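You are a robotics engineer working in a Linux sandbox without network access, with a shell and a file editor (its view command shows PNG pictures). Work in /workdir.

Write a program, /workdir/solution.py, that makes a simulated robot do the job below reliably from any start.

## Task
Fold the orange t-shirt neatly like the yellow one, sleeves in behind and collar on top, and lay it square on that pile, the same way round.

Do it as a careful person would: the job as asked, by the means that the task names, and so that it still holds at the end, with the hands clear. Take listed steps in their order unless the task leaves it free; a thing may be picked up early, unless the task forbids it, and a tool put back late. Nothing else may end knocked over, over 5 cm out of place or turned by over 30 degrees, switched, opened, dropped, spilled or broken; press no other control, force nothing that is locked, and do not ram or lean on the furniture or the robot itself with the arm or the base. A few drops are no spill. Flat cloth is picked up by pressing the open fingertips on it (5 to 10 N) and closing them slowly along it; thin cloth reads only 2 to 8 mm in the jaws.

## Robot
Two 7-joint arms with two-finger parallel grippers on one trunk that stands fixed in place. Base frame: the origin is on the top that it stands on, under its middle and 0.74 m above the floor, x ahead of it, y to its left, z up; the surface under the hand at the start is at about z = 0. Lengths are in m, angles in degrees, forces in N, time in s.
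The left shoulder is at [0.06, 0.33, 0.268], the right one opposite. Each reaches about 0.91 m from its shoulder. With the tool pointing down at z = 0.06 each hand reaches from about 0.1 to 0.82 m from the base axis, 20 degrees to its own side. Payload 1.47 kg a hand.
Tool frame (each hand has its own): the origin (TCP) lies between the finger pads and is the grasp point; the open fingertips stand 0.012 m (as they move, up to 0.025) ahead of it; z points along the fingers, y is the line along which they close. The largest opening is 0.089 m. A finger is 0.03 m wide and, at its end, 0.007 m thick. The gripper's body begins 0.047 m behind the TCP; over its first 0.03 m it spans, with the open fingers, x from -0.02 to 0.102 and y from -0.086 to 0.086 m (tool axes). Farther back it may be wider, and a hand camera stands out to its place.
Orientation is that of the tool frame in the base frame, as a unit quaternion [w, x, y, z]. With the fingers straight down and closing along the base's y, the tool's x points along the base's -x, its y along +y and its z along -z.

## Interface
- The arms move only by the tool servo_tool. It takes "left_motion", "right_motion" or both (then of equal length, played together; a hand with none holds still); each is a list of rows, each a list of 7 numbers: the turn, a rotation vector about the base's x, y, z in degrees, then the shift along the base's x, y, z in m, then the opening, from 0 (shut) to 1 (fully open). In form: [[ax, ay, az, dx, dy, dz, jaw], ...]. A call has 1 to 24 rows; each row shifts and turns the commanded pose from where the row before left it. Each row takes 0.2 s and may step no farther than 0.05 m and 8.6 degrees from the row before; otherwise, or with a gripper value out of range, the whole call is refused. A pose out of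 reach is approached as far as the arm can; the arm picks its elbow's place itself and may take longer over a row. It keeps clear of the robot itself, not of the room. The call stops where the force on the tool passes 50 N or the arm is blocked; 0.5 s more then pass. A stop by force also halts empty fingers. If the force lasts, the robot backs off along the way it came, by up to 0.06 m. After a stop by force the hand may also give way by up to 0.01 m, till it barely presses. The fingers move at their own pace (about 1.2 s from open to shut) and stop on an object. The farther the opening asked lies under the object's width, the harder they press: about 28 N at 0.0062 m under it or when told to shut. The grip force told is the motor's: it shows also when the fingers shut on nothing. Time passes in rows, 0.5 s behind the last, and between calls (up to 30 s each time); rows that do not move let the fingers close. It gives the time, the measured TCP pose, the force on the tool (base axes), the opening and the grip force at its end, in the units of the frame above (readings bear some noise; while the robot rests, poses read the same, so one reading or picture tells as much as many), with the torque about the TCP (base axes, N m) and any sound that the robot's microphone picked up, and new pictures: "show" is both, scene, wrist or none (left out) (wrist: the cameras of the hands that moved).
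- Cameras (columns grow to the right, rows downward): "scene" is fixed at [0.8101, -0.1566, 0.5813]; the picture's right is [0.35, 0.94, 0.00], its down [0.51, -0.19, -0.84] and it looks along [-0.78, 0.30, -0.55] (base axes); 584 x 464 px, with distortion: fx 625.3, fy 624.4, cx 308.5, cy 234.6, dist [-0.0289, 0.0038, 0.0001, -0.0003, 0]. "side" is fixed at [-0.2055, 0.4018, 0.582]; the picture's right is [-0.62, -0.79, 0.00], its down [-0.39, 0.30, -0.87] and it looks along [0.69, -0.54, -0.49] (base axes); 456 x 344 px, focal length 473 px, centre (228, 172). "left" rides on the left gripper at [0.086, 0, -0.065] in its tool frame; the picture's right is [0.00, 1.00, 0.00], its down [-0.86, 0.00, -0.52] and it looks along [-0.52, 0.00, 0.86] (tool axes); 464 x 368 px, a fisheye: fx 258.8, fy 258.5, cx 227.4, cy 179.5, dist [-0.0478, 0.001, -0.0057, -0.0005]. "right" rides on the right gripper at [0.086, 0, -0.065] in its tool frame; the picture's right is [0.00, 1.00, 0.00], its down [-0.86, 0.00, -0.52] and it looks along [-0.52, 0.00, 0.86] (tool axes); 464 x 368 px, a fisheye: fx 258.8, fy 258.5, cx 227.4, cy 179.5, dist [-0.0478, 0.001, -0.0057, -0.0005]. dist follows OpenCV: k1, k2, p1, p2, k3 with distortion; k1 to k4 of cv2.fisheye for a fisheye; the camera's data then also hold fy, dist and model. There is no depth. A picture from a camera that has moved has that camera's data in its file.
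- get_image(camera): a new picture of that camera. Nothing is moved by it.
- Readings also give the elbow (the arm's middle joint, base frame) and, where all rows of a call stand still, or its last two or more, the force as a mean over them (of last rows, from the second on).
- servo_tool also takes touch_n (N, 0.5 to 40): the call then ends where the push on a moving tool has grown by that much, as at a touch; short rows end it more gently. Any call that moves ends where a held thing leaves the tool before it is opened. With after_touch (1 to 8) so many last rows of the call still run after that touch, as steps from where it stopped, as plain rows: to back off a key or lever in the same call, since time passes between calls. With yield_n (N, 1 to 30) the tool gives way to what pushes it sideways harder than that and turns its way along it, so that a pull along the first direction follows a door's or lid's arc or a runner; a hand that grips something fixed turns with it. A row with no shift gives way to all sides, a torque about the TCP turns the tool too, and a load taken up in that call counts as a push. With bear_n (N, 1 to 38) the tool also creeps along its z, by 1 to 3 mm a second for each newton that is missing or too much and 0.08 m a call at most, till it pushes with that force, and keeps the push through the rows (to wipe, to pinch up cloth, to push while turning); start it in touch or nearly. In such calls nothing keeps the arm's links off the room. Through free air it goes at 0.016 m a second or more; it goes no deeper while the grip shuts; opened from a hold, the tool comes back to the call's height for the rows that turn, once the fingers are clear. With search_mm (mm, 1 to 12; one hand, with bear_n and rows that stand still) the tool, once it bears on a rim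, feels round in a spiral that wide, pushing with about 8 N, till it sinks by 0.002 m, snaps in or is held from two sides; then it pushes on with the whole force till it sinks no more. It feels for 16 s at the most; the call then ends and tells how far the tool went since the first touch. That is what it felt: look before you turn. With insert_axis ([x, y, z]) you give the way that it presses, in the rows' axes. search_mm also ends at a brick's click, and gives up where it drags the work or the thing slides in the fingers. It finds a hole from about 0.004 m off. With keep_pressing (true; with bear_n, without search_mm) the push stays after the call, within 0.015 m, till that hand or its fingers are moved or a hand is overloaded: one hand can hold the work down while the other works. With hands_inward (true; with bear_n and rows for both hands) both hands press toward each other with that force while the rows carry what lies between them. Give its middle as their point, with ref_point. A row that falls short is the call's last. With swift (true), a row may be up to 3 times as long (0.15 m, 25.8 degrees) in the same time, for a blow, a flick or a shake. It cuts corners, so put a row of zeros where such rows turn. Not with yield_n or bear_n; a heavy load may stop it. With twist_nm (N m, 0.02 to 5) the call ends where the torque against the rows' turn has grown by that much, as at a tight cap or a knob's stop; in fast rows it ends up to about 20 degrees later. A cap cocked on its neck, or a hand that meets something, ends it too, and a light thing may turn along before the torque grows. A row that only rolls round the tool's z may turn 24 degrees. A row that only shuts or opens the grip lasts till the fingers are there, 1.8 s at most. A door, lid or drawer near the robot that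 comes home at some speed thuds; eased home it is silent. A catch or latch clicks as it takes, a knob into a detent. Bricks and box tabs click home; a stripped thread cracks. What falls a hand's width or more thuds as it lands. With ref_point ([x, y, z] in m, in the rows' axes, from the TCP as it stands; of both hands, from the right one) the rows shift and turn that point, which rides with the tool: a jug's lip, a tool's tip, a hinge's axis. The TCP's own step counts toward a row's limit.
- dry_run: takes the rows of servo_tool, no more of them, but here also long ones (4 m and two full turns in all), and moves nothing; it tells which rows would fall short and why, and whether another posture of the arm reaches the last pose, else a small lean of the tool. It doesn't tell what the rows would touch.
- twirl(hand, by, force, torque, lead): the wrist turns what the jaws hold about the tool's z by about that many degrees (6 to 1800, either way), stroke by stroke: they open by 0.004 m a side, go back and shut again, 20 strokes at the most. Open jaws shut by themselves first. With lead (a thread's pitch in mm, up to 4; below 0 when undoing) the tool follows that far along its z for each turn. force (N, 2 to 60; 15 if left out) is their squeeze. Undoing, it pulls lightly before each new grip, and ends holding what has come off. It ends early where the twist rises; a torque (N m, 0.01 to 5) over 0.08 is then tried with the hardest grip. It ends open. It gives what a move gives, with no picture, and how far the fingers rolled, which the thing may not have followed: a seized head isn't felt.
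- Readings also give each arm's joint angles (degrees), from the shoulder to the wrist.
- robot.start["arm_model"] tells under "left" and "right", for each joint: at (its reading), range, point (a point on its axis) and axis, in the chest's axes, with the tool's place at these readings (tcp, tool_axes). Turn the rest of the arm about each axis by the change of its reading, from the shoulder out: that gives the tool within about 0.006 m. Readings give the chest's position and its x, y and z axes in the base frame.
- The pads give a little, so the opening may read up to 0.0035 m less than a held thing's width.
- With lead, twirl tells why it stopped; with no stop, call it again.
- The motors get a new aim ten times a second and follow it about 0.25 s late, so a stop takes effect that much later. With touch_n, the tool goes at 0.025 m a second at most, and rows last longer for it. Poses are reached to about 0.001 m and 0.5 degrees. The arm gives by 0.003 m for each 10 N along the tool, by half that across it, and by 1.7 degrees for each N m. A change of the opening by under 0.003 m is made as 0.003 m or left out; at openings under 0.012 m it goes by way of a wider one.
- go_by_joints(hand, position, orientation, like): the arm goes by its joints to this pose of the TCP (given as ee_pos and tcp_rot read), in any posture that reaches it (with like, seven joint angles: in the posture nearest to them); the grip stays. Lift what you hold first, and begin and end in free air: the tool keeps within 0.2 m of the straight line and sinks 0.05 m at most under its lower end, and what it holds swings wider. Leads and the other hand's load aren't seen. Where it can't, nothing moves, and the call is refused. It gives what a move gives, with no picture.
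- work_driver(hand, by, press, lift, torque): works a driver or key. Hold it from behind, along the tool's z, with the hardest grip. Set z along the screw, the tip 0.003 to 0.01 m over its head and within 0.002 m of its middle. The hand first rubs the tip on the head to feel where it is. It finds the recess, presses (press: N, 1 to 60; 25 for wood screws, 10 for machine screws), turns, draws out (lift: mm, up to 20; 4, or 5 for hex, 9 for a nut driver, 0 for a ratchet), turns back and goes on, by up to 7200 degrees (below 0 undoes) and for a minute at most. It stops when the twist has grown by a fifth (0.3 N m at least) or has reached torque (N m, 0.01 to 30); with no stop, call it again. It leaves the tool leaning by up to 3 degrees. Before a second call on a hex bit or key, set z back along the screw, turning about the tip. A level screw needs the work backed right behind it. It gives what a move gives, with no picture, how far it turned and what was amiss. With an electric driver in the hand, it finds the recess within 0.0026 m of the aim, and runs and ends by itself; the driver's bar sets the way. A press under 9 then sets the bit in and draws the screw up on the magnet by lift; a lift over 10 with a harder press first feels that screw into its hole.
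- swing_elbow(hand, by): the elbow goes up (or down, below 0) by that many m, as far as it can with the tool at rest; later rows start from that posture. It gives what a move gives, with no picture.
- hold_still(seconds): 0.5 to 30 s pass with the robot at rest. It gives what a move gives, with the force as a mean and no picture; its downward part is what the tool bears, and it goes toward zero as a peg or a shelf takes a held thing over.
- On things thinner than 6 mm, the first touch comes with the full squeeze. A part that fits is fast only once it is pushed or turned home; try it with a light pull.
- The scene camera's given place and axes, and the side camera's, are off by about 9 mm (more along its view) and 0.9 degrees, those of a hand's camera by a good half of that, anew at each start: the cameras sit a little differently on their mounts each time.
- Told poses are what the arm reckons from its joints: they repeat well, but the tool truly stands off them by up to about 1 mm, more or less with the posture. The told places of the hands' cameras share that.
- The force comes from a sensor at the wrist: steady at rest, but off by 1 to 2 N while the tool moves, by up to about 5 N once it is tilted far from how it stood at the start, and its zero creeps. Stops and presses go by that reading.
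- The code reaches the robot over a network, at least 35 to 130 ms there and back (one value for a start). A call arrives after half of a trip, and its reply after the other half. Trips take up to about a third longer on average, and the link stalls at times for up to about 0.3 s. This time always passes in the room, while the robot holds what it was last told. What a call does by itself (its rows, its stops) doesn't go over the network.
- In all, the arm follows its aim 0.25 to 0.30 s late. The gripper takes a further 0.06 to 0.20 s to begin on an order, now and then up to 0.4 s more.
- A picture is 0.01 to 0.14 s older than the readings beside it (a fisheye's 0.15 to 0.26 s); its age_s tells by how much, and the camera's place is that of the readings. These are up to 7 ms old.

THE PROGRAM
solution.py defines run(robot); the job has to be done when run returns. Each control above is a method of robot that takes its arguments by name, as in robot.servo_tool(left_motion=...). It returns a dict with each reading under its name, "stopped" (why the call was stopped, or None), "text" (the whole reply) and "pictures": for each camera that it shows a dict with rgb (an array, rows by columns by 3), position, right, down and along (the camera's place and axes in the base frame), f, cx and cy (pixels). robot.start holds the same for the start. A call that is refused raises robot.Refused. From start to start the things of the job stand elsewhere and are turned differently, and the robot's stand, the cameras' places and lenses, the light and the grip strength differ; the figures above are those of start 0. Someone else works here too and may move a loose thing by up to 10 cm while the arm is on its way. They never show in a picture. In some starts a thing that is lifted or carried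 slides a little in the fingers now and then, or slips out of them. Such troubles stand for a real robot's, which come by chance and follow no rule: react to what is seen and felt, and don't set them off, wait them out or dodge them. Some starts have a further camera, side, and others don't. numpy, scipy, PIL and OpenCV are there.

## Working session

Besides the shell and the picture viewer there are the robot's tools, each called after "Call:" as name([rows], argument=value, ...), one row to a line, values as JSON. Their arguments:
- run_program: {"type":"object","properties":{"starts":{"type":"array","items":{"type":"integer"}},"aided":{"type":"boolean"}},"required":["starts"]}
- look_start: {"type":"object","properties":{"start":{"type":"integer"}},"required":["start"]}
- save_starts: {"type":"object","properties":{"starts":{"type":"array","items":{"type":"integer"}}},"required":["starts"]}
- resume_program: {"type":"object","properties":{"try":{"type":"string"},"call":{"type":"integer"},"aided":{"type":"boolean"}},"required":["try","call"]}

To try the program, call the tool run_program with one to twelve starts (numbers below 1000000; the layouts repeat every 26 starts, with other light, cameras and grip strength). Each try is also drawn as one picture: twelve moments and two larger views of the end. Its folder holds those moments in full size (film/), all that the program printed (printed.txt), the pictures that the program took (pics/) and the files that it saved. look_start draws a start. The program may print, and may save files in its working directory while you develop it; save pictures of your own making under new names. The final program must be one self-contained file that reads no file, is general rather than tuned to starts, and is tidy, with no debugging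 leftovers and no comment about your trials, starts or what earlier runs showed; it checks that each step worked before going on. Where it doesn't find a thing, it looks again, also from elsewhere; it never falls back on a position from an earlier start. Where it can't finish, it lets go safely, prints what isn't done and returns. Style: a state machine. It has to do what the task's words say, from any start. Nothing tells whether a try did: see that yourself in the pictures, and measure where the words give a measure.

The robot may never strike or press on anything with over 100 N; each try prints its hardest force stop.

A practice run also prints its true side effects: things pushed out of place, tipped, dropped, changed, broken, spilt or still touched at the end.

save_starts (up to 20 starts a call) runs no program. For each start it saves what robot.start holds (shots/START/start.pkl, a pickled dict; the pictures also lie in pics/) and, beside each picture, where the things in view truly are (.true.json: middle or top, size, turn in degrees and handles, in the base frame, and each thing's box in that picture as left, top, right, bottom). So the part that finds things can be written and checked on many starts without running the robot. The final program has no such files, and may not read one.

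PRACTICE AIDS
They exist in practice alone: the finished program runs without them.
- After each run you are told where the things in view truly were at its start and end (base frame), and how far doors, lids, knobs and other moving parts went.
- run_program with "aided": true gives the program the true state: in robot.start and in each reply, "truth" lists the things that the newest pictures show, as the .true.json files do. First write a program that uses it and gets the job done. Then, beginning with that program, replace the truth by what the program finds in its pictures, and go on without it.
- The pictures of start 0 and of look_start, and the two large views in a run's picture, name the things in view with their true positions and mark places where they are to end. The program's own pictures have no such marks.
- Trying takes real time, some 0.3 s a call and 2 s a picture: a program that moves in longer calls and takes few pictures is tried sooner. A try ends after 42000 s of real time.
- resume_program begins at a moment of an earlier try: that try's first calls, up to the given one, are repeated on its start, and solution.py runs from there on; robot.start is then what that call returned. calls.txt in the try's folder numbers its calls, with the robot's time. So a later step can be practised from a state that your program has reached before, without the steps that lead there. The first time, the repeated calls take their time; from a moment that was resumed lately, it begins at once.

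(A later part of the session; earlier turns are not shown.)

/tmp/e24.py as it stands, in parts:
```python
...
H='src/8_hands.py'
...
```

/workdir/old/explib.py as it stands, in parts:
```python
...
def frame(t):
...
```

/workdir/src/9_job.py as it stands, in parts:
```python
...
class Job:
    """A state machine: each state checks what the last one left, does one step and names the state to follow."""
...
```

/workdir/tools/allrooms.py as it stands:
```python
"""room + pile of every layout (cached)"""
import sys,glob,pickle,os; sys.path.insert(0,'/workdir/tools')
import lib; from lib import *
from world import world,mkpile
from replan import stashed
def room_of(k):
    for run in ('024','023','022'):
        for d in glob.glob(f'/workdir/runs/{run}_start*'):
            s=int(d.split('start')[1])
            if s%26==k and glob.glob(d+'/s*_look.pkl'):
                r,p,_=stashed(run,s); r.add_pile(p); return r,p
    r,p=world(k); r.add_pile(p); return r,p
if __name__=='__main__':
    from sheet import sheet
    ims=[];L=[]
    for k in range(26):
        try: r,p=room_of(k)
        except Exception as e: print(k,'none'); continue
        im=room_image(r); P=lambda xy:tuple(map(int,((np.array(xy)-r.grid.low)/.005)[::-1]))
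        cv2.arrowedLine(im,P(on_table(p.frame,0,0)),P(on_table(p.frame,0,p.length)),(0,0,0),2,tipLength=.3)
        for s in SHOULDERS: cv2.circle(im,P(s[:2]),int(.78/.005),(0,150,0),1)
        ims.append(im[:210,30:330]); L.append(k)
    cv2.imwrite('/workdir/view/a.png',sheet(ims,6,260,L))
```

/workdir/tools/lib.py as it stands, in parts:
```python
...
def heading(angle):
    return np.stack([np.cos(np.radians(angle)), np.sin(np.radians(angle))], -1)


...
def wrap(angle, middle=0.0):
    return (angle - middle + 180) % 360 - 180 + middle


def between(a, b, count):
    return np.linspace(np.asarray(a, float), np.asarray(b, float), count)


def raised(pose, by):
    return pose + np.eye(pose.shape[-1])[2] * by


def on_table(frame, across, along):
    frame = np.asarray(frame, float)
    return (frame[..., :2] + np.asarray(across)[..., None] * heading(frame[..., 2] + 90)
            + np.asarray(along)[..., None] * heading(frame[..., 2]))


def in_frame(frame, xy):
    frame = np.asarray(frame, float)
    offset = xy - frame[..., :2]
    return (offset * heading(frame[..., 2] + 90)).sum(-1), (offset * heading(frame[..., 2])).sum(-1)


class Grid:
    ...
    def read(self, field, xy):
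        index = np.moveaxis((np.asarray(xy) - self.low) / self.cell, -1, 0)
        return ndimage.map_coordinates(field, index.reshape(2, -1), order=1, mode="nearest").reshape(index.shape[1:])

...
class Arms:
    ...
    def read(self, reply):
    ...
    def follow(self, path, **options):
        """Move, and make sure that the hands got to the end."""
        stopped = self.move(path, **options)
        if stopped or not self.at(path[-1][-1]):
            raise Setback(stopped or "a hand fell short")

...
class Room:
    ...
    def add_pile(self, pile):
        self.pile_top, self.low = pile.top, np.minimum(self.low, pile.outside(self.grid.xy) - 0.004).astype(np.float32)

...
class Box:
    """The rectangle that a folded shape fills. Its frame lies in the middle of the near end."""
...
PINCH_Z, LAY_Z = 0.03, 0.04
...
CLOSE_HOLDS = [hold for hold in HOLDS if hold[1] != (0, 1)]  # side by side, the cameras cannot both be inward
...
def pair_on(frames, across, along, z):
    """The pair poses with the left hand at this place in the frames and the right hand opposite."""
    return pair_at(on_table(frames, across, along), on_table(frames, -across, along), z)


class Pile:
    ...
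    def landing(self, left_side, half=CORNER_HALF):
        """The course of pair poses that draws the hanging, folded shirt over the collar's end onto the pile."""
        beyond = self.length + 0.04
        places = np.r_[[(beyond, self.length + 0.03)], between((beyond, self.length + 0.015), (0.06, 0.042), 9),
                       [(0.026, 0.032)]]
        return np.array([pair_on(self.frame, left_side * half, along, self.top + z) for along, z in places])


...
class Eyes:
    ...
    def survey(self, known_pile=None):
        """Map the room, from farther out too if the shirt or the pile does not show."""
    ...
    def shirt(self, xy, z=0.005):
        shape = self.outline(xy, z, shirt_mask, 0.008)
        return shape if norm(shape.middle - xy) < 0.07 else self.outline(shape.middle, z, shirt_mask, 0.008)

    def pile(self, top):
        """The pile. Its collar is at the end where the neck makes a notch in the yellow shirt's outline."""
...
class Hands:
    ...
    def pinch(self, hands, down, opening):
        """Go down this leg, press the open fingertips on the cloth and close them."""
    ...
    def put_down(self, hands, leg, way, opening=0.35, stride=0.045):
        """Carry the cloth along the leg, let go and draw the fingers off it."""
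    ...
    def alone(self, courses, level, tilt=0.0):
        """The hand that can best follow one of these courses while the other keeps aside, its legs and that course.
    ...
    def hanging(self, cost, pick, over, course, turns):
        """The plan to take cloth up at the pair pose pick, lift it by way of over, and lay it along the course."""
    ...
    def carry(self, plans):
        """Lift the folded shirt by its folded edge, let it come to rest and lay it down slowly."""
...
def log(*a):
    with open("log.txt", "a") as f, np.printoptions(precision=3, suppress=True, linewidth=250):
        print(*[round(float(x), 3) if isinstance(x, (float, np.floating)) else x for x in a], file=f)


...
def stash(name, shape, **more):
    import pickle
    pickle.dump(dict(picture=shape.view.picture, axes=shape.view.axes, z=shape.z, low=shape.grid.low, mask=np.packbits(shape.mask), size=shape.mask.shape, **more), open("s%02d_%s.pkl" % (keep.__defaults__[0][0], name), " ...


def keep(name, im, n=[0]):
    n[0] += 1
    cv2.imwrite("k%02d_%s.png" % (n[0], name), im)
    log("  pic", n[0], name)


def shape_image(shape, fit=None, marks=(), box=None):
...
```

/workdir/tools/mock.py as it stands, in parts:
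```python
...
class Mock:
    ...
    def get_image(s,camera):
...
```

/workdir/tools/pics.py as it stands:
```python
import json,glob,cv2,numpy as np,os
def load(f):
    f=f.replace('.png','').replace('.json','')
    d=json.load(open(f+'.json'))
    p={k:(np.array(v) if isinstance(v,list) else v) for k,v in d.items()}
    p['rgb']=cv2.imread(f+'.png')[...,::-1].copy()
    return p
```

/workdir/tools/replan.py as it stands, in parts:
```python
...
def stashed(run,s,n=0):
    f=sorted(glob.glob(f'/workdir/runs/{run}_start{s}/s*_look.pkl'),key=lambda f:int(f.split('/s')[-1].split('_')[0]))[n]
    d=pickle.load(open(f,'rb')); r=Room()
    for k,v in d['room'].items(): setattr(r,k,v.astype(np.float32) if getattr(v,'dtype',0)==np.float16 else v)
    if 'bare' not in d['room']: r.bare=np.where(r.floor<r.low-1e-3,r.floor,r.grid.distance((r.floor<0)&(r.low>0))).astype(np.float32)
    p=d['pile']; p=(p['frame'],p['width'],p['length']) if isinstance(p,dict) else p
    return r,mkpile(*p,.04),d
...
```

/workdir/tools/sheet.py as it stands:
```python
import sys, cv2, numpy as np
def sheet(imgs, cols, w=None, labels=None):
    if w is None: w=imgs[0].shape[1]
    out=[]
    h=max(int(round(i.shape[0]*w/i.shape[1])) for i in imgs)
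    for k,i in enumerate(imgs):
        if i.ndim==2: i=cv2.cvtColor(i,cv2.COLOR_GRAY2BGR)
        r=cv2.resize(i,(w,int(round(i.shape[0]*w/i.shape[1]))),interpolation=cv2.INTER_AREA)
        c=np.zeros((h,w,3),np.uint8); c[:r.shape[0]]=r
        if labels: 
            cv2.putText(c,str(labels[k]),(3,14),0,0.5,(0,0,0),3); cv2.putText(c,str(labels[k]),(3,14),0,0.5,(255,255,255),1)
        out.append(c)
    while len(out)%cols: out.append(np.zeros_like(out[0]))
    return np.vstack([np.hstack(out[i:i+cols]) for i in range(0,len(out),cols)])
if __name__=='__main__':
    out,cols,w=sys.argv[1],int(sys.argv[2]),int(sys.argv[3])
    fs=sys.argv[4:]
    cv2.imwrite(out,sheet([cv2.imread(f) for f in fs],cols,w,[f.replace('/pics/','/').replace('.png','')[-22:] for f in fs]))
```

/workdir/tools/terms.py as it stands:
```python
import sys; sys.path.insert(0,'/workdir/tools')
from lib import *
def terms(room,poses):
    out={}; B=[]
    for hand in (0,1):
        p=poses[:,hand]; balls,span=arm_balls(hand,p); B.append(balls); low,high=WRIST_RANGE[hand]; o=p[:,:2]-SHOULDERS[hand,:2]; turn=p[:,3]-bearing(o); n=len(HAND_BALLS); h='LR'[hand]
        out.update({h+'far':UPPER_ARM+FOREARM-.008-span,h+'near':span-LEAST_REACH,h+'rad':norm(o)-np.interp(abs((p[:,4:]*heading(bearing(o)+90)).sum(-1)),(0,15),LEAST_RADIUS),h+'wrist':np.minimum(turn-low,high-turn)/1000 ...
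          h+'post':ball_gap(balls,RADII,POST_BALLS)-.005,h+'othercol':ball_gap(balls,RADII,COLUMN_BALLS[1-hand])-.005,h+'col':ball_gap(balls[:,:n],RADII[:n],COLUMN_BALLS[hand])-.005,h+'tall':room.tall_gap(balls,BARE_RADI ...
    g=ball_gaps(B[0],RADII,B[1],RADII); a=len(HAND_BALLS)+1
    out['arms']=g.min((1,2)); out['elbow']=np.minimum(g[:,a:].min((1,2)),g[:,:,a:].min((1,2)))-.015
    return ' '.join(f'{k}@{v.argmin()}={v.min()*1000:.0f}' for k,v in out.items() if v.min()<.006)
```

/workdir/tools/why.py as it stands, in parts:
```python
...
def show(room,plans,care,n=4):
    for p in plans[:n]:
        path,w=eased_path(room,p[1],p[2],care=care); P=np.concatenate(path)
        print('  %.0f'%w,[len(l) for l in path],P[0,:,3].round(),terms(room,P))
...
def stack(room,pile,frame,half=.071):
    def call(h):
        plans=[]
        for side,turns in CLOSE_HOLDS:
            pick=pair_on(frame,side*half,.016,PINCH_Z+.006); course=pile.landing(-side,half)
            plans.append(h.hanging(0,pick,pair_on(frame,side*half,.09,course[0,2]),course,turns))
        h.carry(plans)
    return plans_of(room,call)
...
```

View /workdir/view/a.png

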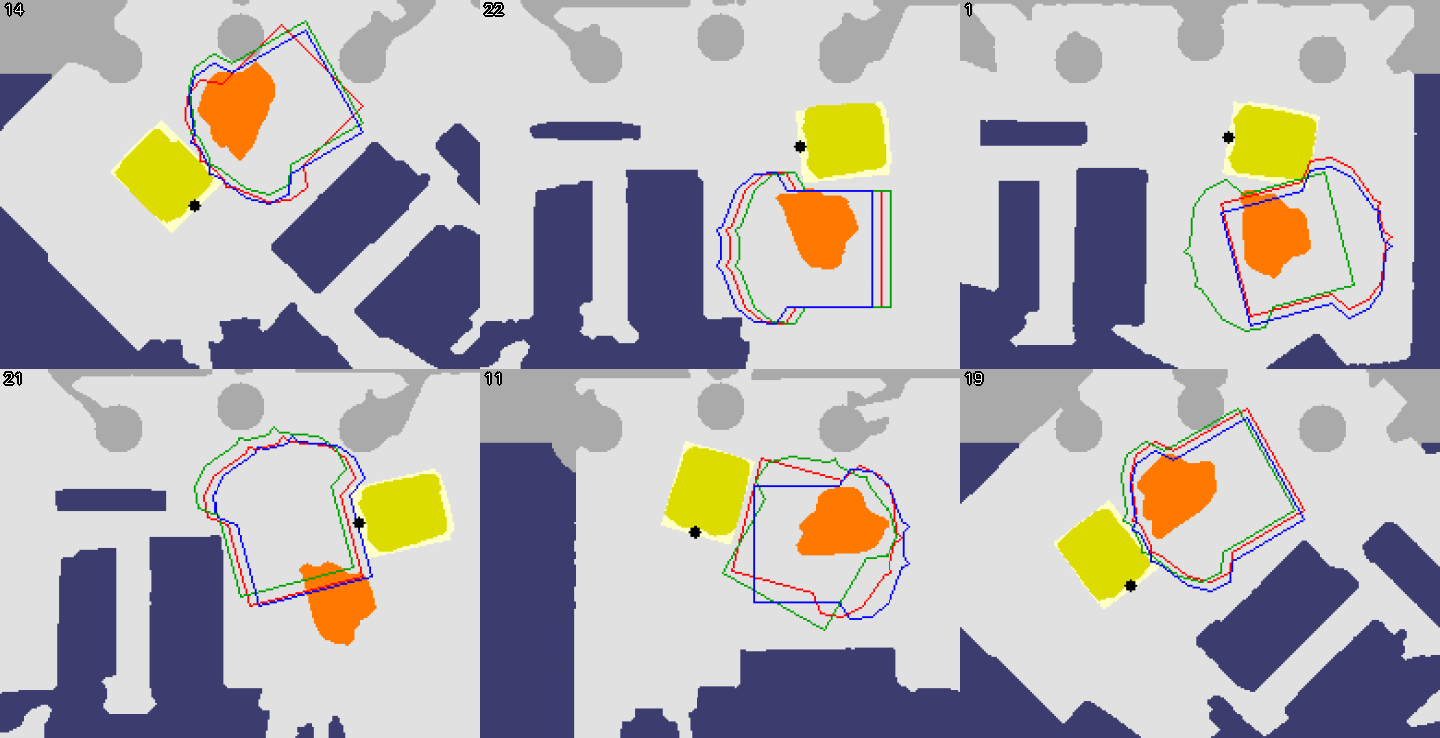

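```bash
cd /workdir; for r in 010 011 012; do echo == $r; ls runs/${r}_start4 | tr '\n' ' '; echo; awk '/^def run/{f=1} f' runs/${r}_start4/solution.py | head -30 | cut -c1-170; done
```

```text
== 010
calls.txt f0.png film film.png log.txt pics printed.txt solution.py 
def run(robot):
    g = Rig(robot)
    t = shirt_truth(robot.start)
    N = np.array(t["neck"][:2])
    O = np.array([0.528, -0.003])
    u = unit(N - O); v = np.array([-u[1], u[0]])
    P = lambda a, b: O + a * v + b * u
    h = "right"
    pinch1(g, h, P(0, .375), 180 + 90)
    arc(g, {h: (P(0, 0.0), 0)}, 0.15, zend=0.05, n=20)
    look1(g, "f0", (0.42, 0.0), h)
== 011
calls.txt f0.png f1.png film film.png log.txt pics printed.txt solution.py 
def run(robot):
    g = Rig(robot)
    t = shirt_truth(robot.start)
    N = np.array(t["neck"][:2])
    O = np.array([0.528, -0.003])
    u = unit(N - O); v = -np.array([-u[1], u[0]])
    P = lambda a, b: O + a * v + b * u
    pinch(g, {"left": (P(.092, .025), 180), "right": (P(-.092, .025), 180)})
    arc(g, {"left": (P(.088, .36), 0), "right": (P(-.088, .36), 0)}, 0.14, zend=0.05, n=18, on=0.0)
    look1(g, "f0", (0.25, 0.0), "right")
    pinch(g, {"left": (P(.088, .215), 180), "right": (P(-.088, .215), 180)})
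    both = lambda x, z, d=0.088, j=0, **k: glide(g, {"left": ([x, d, z], 180, 0, j), "right": ([x, -d, z], 180, 0, j)}, step=0.03, **k)
    both(0.27, 0.2, show="scene")
    both(0.3, 0.28, show="both")
    both(0.47, 0.26, show="scene")
    both(0.36, 0.15, show="scene")
    both(0.23, 0.045, show="scene")
    both(0.23, 0.045, 0.088, 0.35)
    both(0.23, 0.1, 0.095, 0.35)
    look1(g, "f1", (0.33, 0.0), "right")
== 012
calls.txt f0.png f1.png film film.png log.txt pics printed.txt solution.py 
def run(robot):
    g = Rig(robot)
    t = shirt_truth(robot.start)
    N = np.array(t["neck"][:2])
    O = np.array([0.528, -0.003])
    u = unit(N - O); v = -np.array([-u[1], u[0]])
    P = lambda a, b: O + a * v + b * u
    h = "right"
    pinch1(g, h, P(0, .014), 270)
    arc(g, {h: (P(0, .385), 0)}, 0.14, zend=0.05, n=18, on=0.0)
    look1(g, "f0", (0.25, 0.0), h)
    B = blob(g, h)
    y = np.median(B[:, 1]); x = B[np.abs(B[:, 1] - y) < 0.03, 0].max()
    log("edge", x, y)
    pinch1(g, h, (x - 0.016, y), 270, w=0.55)
    one = lambda x, z, j=0, **k: glide(g, {h: ([x, y, z], 270, 0, j)}, step=0.03, **k)
    one(0.27, 0.2, show="scene")
    one(0.3, 0.28, show="scene")
    one(0.47, 0.26, show="scene")
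    one(0.36, 0.15, show="scene")
    one(0.23, 0.045, show="scene")
    one(0.23, 0.045, 0.35)
    one(0.22, 0.1, 0.35)
    look1(g, "f1", (0.33, 0.0), "right")
```

```bash
cd /workdir; ls runs/012_start4/pics | tail -n 12 | tr '\n' ' '; python - <<'E'
import sys,glob,cv2; sys.path.insert(0,'tools')
from sheet import sheet
f=sorted(glob.glob('runs/012_start4/pics/*scene.png'))[-5:]
ims=[cv2.imread(x) for x in f]+[cv2.imread(f'runs/012_start4/f{i}.png') for i in (0,1)]
cv2.imwrite('view/a.png',sheet(ims,4,380,list('01234ab')))
E
```

```text
129_scene.json 129_scene.png 130_scene.json 130_scene.png 131_scene.json 131_scene.png 132_scene.json 132_scene.png 133_scene.json 133_scene.png 138_right.json 138_right.png 
```

View /workdir/view/a.png

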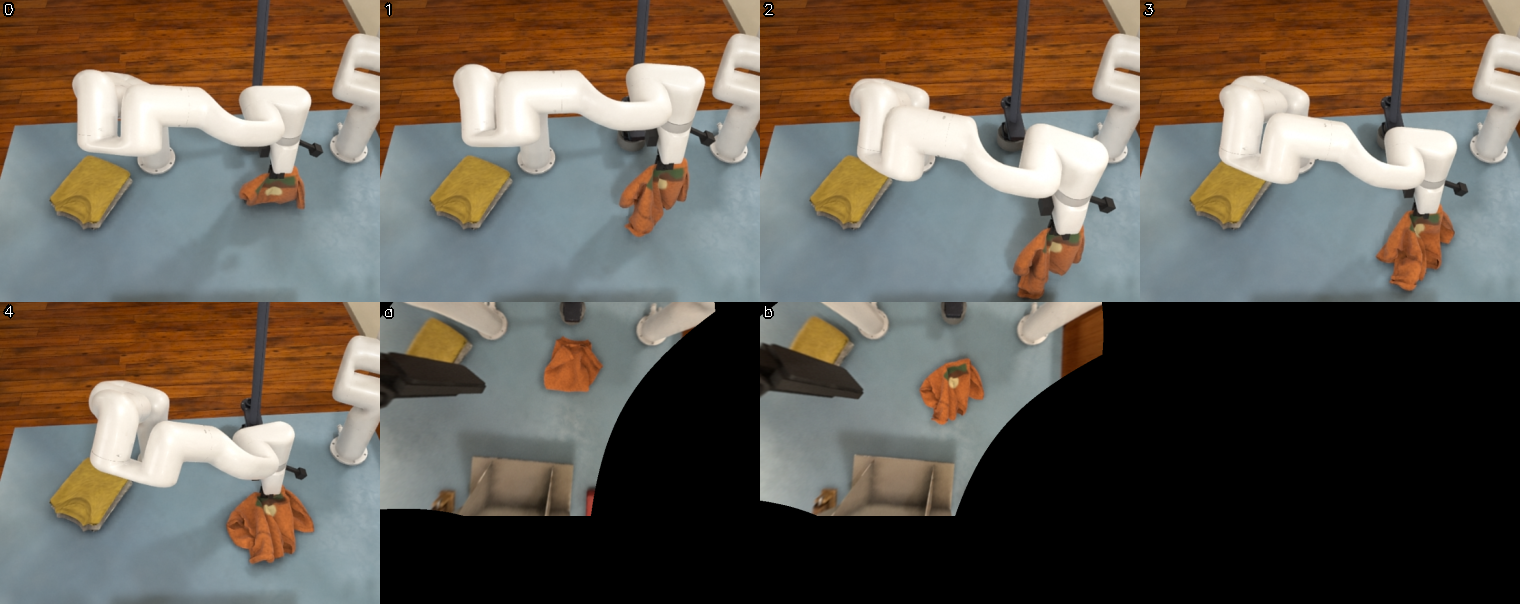

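```bash
cd /workdir; grep -E '^(trims|felt|STATE (stack|check)|packet|pile|hang packet)' runs/026_start192/log.txt | tail -n 7 | cut -c1-200; grep -E '^(trims|felt)' runs/026_start192/log.txt; awk '$2>300 && $2<345' runs/026_start192/calls.txt | tr '\n' ';'; cat tools/build.py; cat tools/world.py | grep -n -A6 'def mkpile'
```

```text
pile [ 0.256 -0.167] 31.752 0.181 0.215 z 0.039 ends [ 0 84] fill 0.989 [0.009 0.004 0.003 0.003]
pile [ 0.257 -0.166] 31.942 0.181 0.215 z 0.039 ends [ 0 86] fill 0.988 [0.008 0.004 0.003 0.003]
STATE stack 322.7
pile [ 0.256 -0.166] 31.681 0.181 0.214 z 0.039 ends [ 0 90] fill 0.988 [0.009 0.004 0.003 0.003]
packet [  0.322   0.145 149.915] 0.166 0.198 0.998 [0.009 0.004 0.003 0.003]
hang packet pick [0.342 0.212 0.275 0.095] start [  0.389  -0.084   0.294 121.681   0.067] end [  0.185  -0.21    0.071 121.681   0.067] (0, 0)
STATE check 375.0
trims [-0.107 -0.202  0.11   0.184]
felt 0.039
168 302.2 s servo_tool;169 304.8 s servo_tool;170 315.6 s servo_tool;171 320.0 s servo_tool;172 321.4 s servo_tool;173 322.7 s servo_tool;174 322.8 s dry_run;175 326.5 s servo_tool;176 326.6 s get_image;177 326.7 s get_image;178 326.8 s dry_run;179 328.2 s servo_tool;180 328.2 s get_image;181 328.3 s get_image;182 328.5 s dry_run;183 330.7 s servo_tool;184 330.7 s get_image;185 330.9 s dry_run;186 334.3 s servo_tool;187 334.3 s get_image;188 335.0 s dry_run;189 337.6 s servo_tool;190 341.3 s go_by_joints;import glob,sys,re
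final='final' in sys.argv
extra=[a for a in sys.argv[1:] if a.endswith('.py')]
parts=sorted(glob.glob('/workdir/src/[1-9]*.py'))
txt=''.join(open(p).read() for p in parts)
if final:
    txt=''.join(l for l in txt.splitlines(True) if '#DEV' not in l)
else:
    txt+=open('/workdir/src/0_dev.py').read()+''.join(open(e).read() for e in extra)
open('/workdir/'+('solution.py' if 'lib' not in sys.argv else 'tools/lib.py'),'w').write(txt)
compile(txt,'solution','exec')
9:def mkpile(f,w,l,top=.042): return Pile(FakeBox(np.array(f,float),w,l),top)
10-def world(k):
11-    d=glob.glob(f'/workdir/runs/00[56]_start{k}')[0]
12-    vs=[View(load(f)) for f in sorted(glob.glob(d+'/pics/002_[lr]*.png'))+sorted(glob.glob(d+'/pics/003_[lr]*.png'))]
13-    r=Room(vs)
14-    T={}
15-    for f in glob.glob(f'/workdir/shots/{k}/pics/*.true.json'):
```

```bash
cd /workdir; cat > old/x27.py <<'E'


def run(robot):
    FLIP, VARIANT = True, "middle"
    j = Job(robot); j.eyes.trims = np.array([[-0.107, -0.202], [0.11, 0.184]]); j.pile_top = 0.039
    j.eyes.survey(); pile = j.pile = j.eyes.pile(0.039); j.eyes.room.add_pile(pile); H = j.hands
    def look(name, xy, d, z):
        shape = j.eyes.shirt(xy, z); box = Box(shape, d, 25)
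        log(name, np.array(in_frame(pile.frame, box.frame[:2])), wrap(box.frame[2] - pile.frame[2]), box.width, box.length, box.fill, box.proud, "t", j.arms.reading["time_s"])
        stash(name, shape, frame=box.frame, pile=dict(frame=pile.frame, width=pile.width, length=pile.length)); keep(name, shape_image(shape, box=box))
        return box
    stage = np.r_[on_table(pile.frame, 0, pile.length + 0.035), pile.frame[2]]
    if FLIP:
        box = look("packet", on_table([0.322, 0.145, 149.9], 0, 0.1), 149.9, 0.012)
        import copy
        fake = copy.copy(pile); fake.frame, fake.top = stage, 0.0
        half, plans = max(box.width / 2 - 0.016, 0.062), []
        for side, turns in CLOSE_HOLDS:
            pick = pair_on(box.frame, side * half, 0.016, PINCH_Z + 0.006)
            course = fake.landing(-side, half); course[-1, 2] += 0.008
            plans.append(H.hanging(0, pick, pair_on(box.frame, side * half, 0.09, course[0, 2]), course, turns))
        H.carry(plans)
    box = look("packet", on_table(stage, 0, 0.11), stage[2], 0.012)
    a = np.r_[on_table(box.frame, 0, 0.016), PINCH_Z + 0.002, box.frame[2]]
    b = np.r_[on_table(pile.frame, 0, 0.026), 0, wrap(pile.frame[2], box.frame[2])]
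    rows = between(a, b, 21)
    LIFT = 0.055
    rows[:, 2] = np.interp(np.arange(21), (0, 1, 3, 7, 11, 20), (0.037, 0.06, pile.top + LIFT, pile.top + LIFT, pile.top + 0.036, pile.top + 0.036))
    course = np.r_[between(raised(a, 0.05), a, 3), rows]
    hand, (down, along), rows = H.alone([(0, course)], np.r_[1, 1, 1, np.linspace(1, 0, 21)])
    H.pinch((hand,), down, 0.55)
    for k in (0, 1):
        j.arms.follow([along[4 * k:4 * k + 4]], hands=(hand,), stride=0.012); robot.get_image(camera="scene")
    H.put_down((hand,), along[8:], -heading(rows[-1, 3]), stride=0.012)
    look("result", pile.middle, pile.frame[2], 0.05)
E
python tools/build.py old/x27.py
```

```text
(no output)
```

Call:
resume_program(try="026_start192", call=173)

```text
start 192: the program crashed; ended at 339 s after 18 calls; force stops 0; side effects: none; picture: runs/027_start192/film.png
truly, at the start (base frame, m): orange t-shirt middle [0.289, 0.163, 0.026], its own corners (two of the hem, then the upper outer ends) [[0.308, 0.165, 0.001], [0.254, 0.203, 0.001], [0.219, 0.227, 0.005], [0.38, 0.123, 0.001]], the middle of its top edge [0.242, 0.268, 0.001], 24% lying open; folded yellow t-shirt middle [0.26, -0.164, 0.031], turned -59.0 degrees; folded white t-shirt middle [0.266, -0.159, 0.01], turned -62.0 degrees; wringer leaflet middle [0.701, 0.11, 0.133], turned 90.0 degrees
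truly, at the end (base frame, m): orange t-shirt middle [0.239, 0.194, 0.015], its own corners (two of the hem, then the upper outer ends) [[0.161, 0.249, 0.005], [0.146, 0.225, 0.011], [0.241, 0.241, 0.018], [0.228, 0.193, 0.027]], the middle of its top edge [0.144, 0.23, 0.002], 24% lying open
Traceback (most recent call last):
  File "solution.py", line 1946, in run
    H.carry(plans)
    ~~~~~~~^^^^^^^
  File "solution.py", line 1516, in carry
    (down, up, lay), (*_, course, turns) = self.choose(self.ranked(plans, PACKET_CARE), PACKET_CARE)
                                           ~~~~~~~~~~~^^^^^^^^^^^^^^^^^^^^^^^^^^^^^^^^^^^^^^^^^^^^^^
  File "solution.py", line 1345, in choose
    raise OutOfReach("the arms cannot make this move")
<run_path>.OutOfReach: the arms cannot make this move
```

```bash
cd /workdir; python - <<'E'
s=open('old/x27.py').read()
s=s.replace("stage = np.r_[on_table(pile.frame, 0, pile.length + 0.035), pile.frame[2]]","stage = np.r_[on_table(pile.frame, 0.02, pile.length + 0.05), pile.frame[2] + 35]")
s=s.replace("    rows = between(a, b, 21)\n","    rows = between(a, b, 21); rows[:, 3] = b[3] + (a[3] - b[3]) * np.exp(-np.linspace(0, 2.5, 21))\n")
open('old/x27.py','w').write(s)
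E
cat > /tmp/t.py <<'E'
import sys,copy; sys.path.insert(0,'/workdir/tools')
from why import *
r,p,_=stashed('026',192,-1); r.add_pile(p); f=copy.copy(p); f.frame=np.r_[on_table(p.frame,.02,p.length+.05),p.frame[2]+35]; f.top=.008
show(r,*stack(r,f,np.array([.322,.145,149.9]),.067))
E
OMP_NUM_THREADS=1 python /tmp/t.py; python tools/build.py old/x27.py
```

```text
  9 [3, 13, 11] [59. 80.] Llow@26=4 Rwrist@6=0 Rtall@19=1
```

```bash
cd /workdir; sed -i 's/p.frame\[2\]+35\]/p.frame[2]+45]/; s/on_table(p.frame,.02,p.length+.05)/on_table(p.frame,.03,p.length+.06)/' /tmp/t.py; OMP_NUM_THREADS=1 python /tmp/t.py; sed -i 's/on_table(pile.frame, 0.02, pile.length + 0.05), pile.frame\[2\] + 35/on_table(pile.frame, 0.03, pile.length + 0.06), pile.frame[2] + 45/' old/x27.py; python tools/build.py old/x27.py
```

```text
  9 [3, 13, 11] [59. 80.] Llow@26=4 Rwrist@7=0
```

Call:
resume_program(try="026_start192", call=173)

```text
start 192: the program ran to its end; ended at 413 s after 58 calls; force stops 0; side effects: none; picture: runs/028_start192/film.png
truly, at the start (base frame, m): orange t-shirt middle [0.289, 0.163, 0.026], its own corners (two of the hem, then the upper outer ends) [[0.308, 0.165, 0.001], [0.254, 0.203, 0.001], [0.219, 0.227, 0.005], [0.38, 0.123, 0.001]], the middle of its top edge [0.242, 0.268, 0.001], 24% lying open; folded yellow t-shirt middle [0.26, -0.164, 0.031], turned -59.0 degrees; folded white t-shirt middle [0.266, -0.159, 0.01], turned -62.0 degrees; wringer leaflet middle [0.701, 0.11, 0.133], turned 90.0 degrees
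truly, at the end (base frame, m): orange t-shirt middle [0.245, -0.165, 0.056], its own corners (two of the hem, then the upper outer ends) [[0.285, -0.096, 0.048], [0.359, -0.137, 0.048], [0.257, -0.114, 0.066], [0.265, -0.158, 0.046]], the middle of its top edge [0.338, -0.112, 0.043], 27% lying open
```

```bash
cd /workdir; grep -E '^(packet|result)' runs/028_start192/log.txt; grep -E 'mv' runs/028_start192/log.txt | tail -n 9 | cut -c1-120; python tools/zoom.py 028 'packet|result' 380 0.16; python - <<'E'
import sys,glob,cv2; sys.path.insert(0,'tools')
from sheet import sheet
import numpy as np
f=sorted(glob.glob('runs/028_start192/pics/*scene.png'))[-2:]
a=cv2.imread('view/a.png')[:380,:1140]; b=np.hstack([cv2.resize(cv2.imread(x),(570,453)) for x in f])
cv2.imwrite('view/a.png',np.vstack([a,b]))
E
```

```text
packet [0.23  0.328] 117.855 0.166 0.198 1.0 [0.01  0.003 0.003 0.003] t 336.4
packet [0.024 0.277] 40.0 0.175 0.213 0.975 [0.01  0.006 0.004 0.011] t 375.7
result [-0.019  0.001] 12.0 0.182 0.211 0.983 [0.011 0.003 0.004 0.014] t 412.5
  mv t=393  bear_n | r [392, -42, 32, 161, 0, 0] f[0, 2, 6] w7.6 e[19, -29, 53] j[4, 19, 36, 135, -21, 32, 74]
  mv t=395  | r [358, -70, 90, 149, 0, 0] f[0, 0, 0] w7.3 e[10, -29, 56] j[0, -1, 42, 143, 0, 38, 72]
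  mv t=397  | r [319, -101, 94, 138, 0, 0] f[0, 1, 0] w6.7 e[3, -30, 56] j[3, -13, 40, 153, 14, 38, 73]
  mv t=401  | r [192, -205, 77, 125, -12, -11] f[2, 2, 5] w6.7 e[-8, -33, 53] j[11, -36, 38, 169, 24, 60, 80]
  mv t=403  | r [191, -205, 78, 125, -12, -11] f[-1, 0, 2] w30.8 e[-9, -33, 53] j[11, -37, 38, 170, 24, 60, 80]
  mv t=405  | r [166, -223, 145, 125, -12, -11] f[0, 0, 0] w30.8 e[-16, -36, 47] j[15, -56, 29, 167, 20, 83, 79]
  mv t=407  swift | l [306, 502, 401, 215, 0, 0] f[0, 0, -1] w48.9 e[-1, 24, 54] j[-50, -33, 10, 118, 6, 95, -6] | r [30
  mv t=410  joints | r [306, -502, 400, 145, 0, 0] f[0, 0, 0] w30.8 e[-3, -27, 54] j[-35, -32, 0, 118, 0, 94, 0]
  mv t=412  swift | l [233, -107, 493, 112, 7, -16] f[0, 0, -1] w88.8 e[-3, 27, 55] j[-10, -24, 56, 88, 26, 89, -19] | r
```

View /workdir/view/a.png

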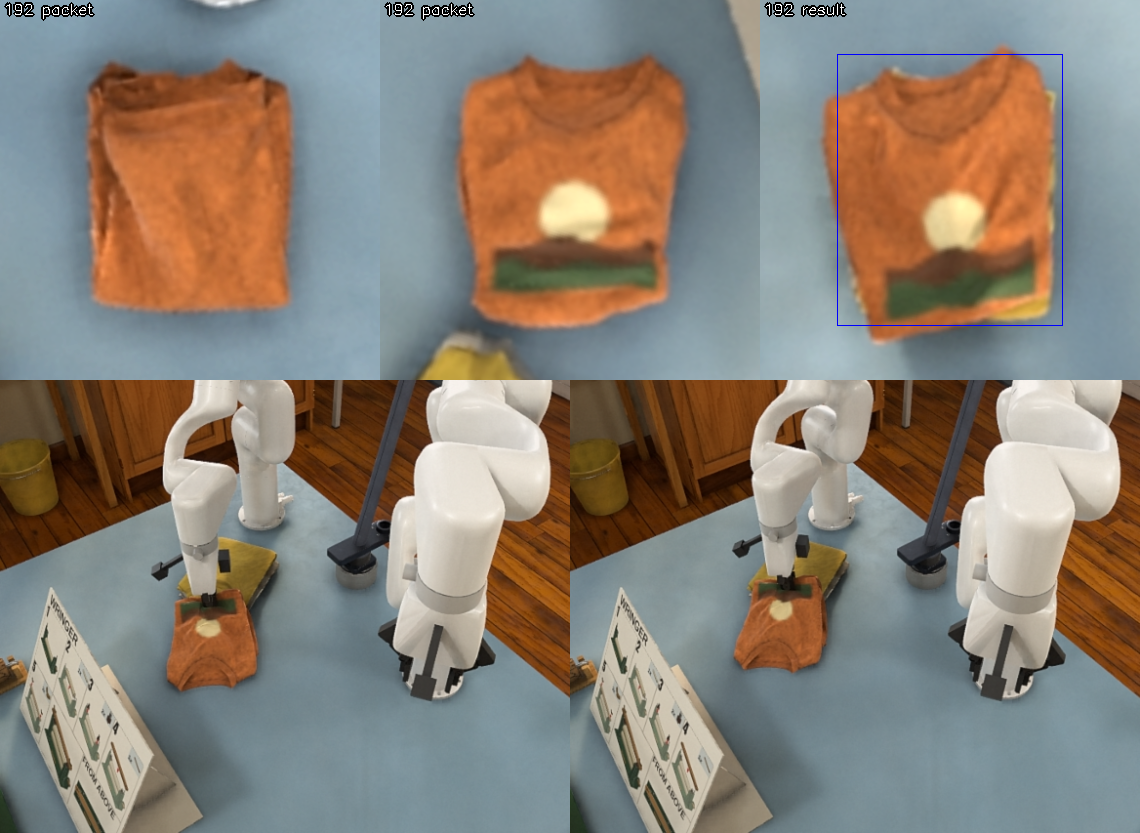

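```bash
cd /workdir; grep -A60 -m1 'STATE tow_strip' runs/026_start185/log.txt | grep -E 'mv.*(touch|bear)|^tow |SETBACK|STATE|mv t=[0-9]+  \| ' | sed -E 's/ e\[[^]]*\] j\[[^]]*\]//g' | cut -c1-150 | head -24; python - <<'E'
import sys,glob,cv2; sys.path.insert(0,'tools')
from sheet import sheet
f=sorted(glob.glob('runs/026_start185/k*_strip.png'))+sorted(glob.glob('runs/026_start185/k*_flap.png'))[-3:]
cv2.imwrite('view/a.png',sheet([cv2.imread(x) for x in f[1:]],5,300,[x[-13:-4] for x in f[1:]]))
E
```

```text
STATE tow_strip 587.2
tow 0 [  0.466   0.279   0.037 237.398] [  0.455   0.352   0.037 246.922]
  mv t=594  touch_n | l [465, 279, 31, 147, 0, 0] f[0, 1, 0] w35.6
  mv t=596  bear_n | l [466, 278, 29, 147, 0, 0] f[-2, 0, 7] w1.5
  mv t=598  | l [454, 353, 34, 157, 0, 0] f[0, 1, 0] w1.5
  mv t=600  | l [454, 353, 34, 157, 0, 0] f[0, 1, 0] w30.8
  mv t=601  | l [466, 381, 104, 157, 0, 0] f[0, 1, 0] w30.8
STATE halve 601.3
  mv t=628  touch_n | l [405, 349, 35, -1, 24, -1] f[0, 1, 1] w35.6 | r [527, 278, 35, 361, 22, 0] f[-1, -1, -1] w35.6
  mv t=629  bear_n | l [406, 350, 35, -1, 24, -1] f[0, 2, 1] w35.6 | r [528, 278, 31, 361, 22, 0] f[0, -1, -1] w36.1
  mv t=634  | l [211, 19, 52, -28, 13, -13] f[1, 2, 1] w0.0 | r [328, -60, 50, 329, 4, 14] f[0, 0, -1] w0.0
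  mv t=636  | l [211, 19, 52, -28, 13, -13] f[0, 1, 0] w30.8 | r [328, -59, 50, 329, 4, 14] f[0, 0, 0] w30.8
  mv t=638  | l [196, -6, 122, -28, 13, -13] f[1, 2, 1] w30.8 | r [313, -86, 120, 329, 4, 14] f[0, 0, -1] w30.8
SETBACK the cloth slipped from the fingers
  mv t=638  | l [196, -6, 141, -28, 13, -13] f[1, 1, 0] w30.8 | r [313, -85, 141, 329, 4, 14] f[0, 0, -1] w30.8
STATE halve 638.4
  mv t=674  touch_n | l [406, 350, 35, -2, 23, -1] f[0, 2, 1] w36.1 | r [528, 278, 35, 361, 22, 0] f[-1, 0, -1] w35.6
  mv t=681  bear_n | l [409, 349, 32, -2, 23, -1] f[0, 1, 6] w3.3 | r [533, 277, 28, 361, 22, 1] f[-2, -4, 7] w0.0
SETBACK the fingers caught no cloth
  mv t=684  | l [409, 349, 33, -2, 23, -1] f[0, 2, 1] w34.8 | r [533, 277, 29, 361, 22, 1] f[-1, 0, 0] w36.1
  mv t=686  | l [408, 350, 137, -2, 23, -1] f[0, 2, 0] w35.2 | r [533, 278, 134, 361, 22, 1] f[-1, -1, -1] w36.1
STATE halve 686.3
SETBACK the arms cannot make this move
STATE halve 701.2
```

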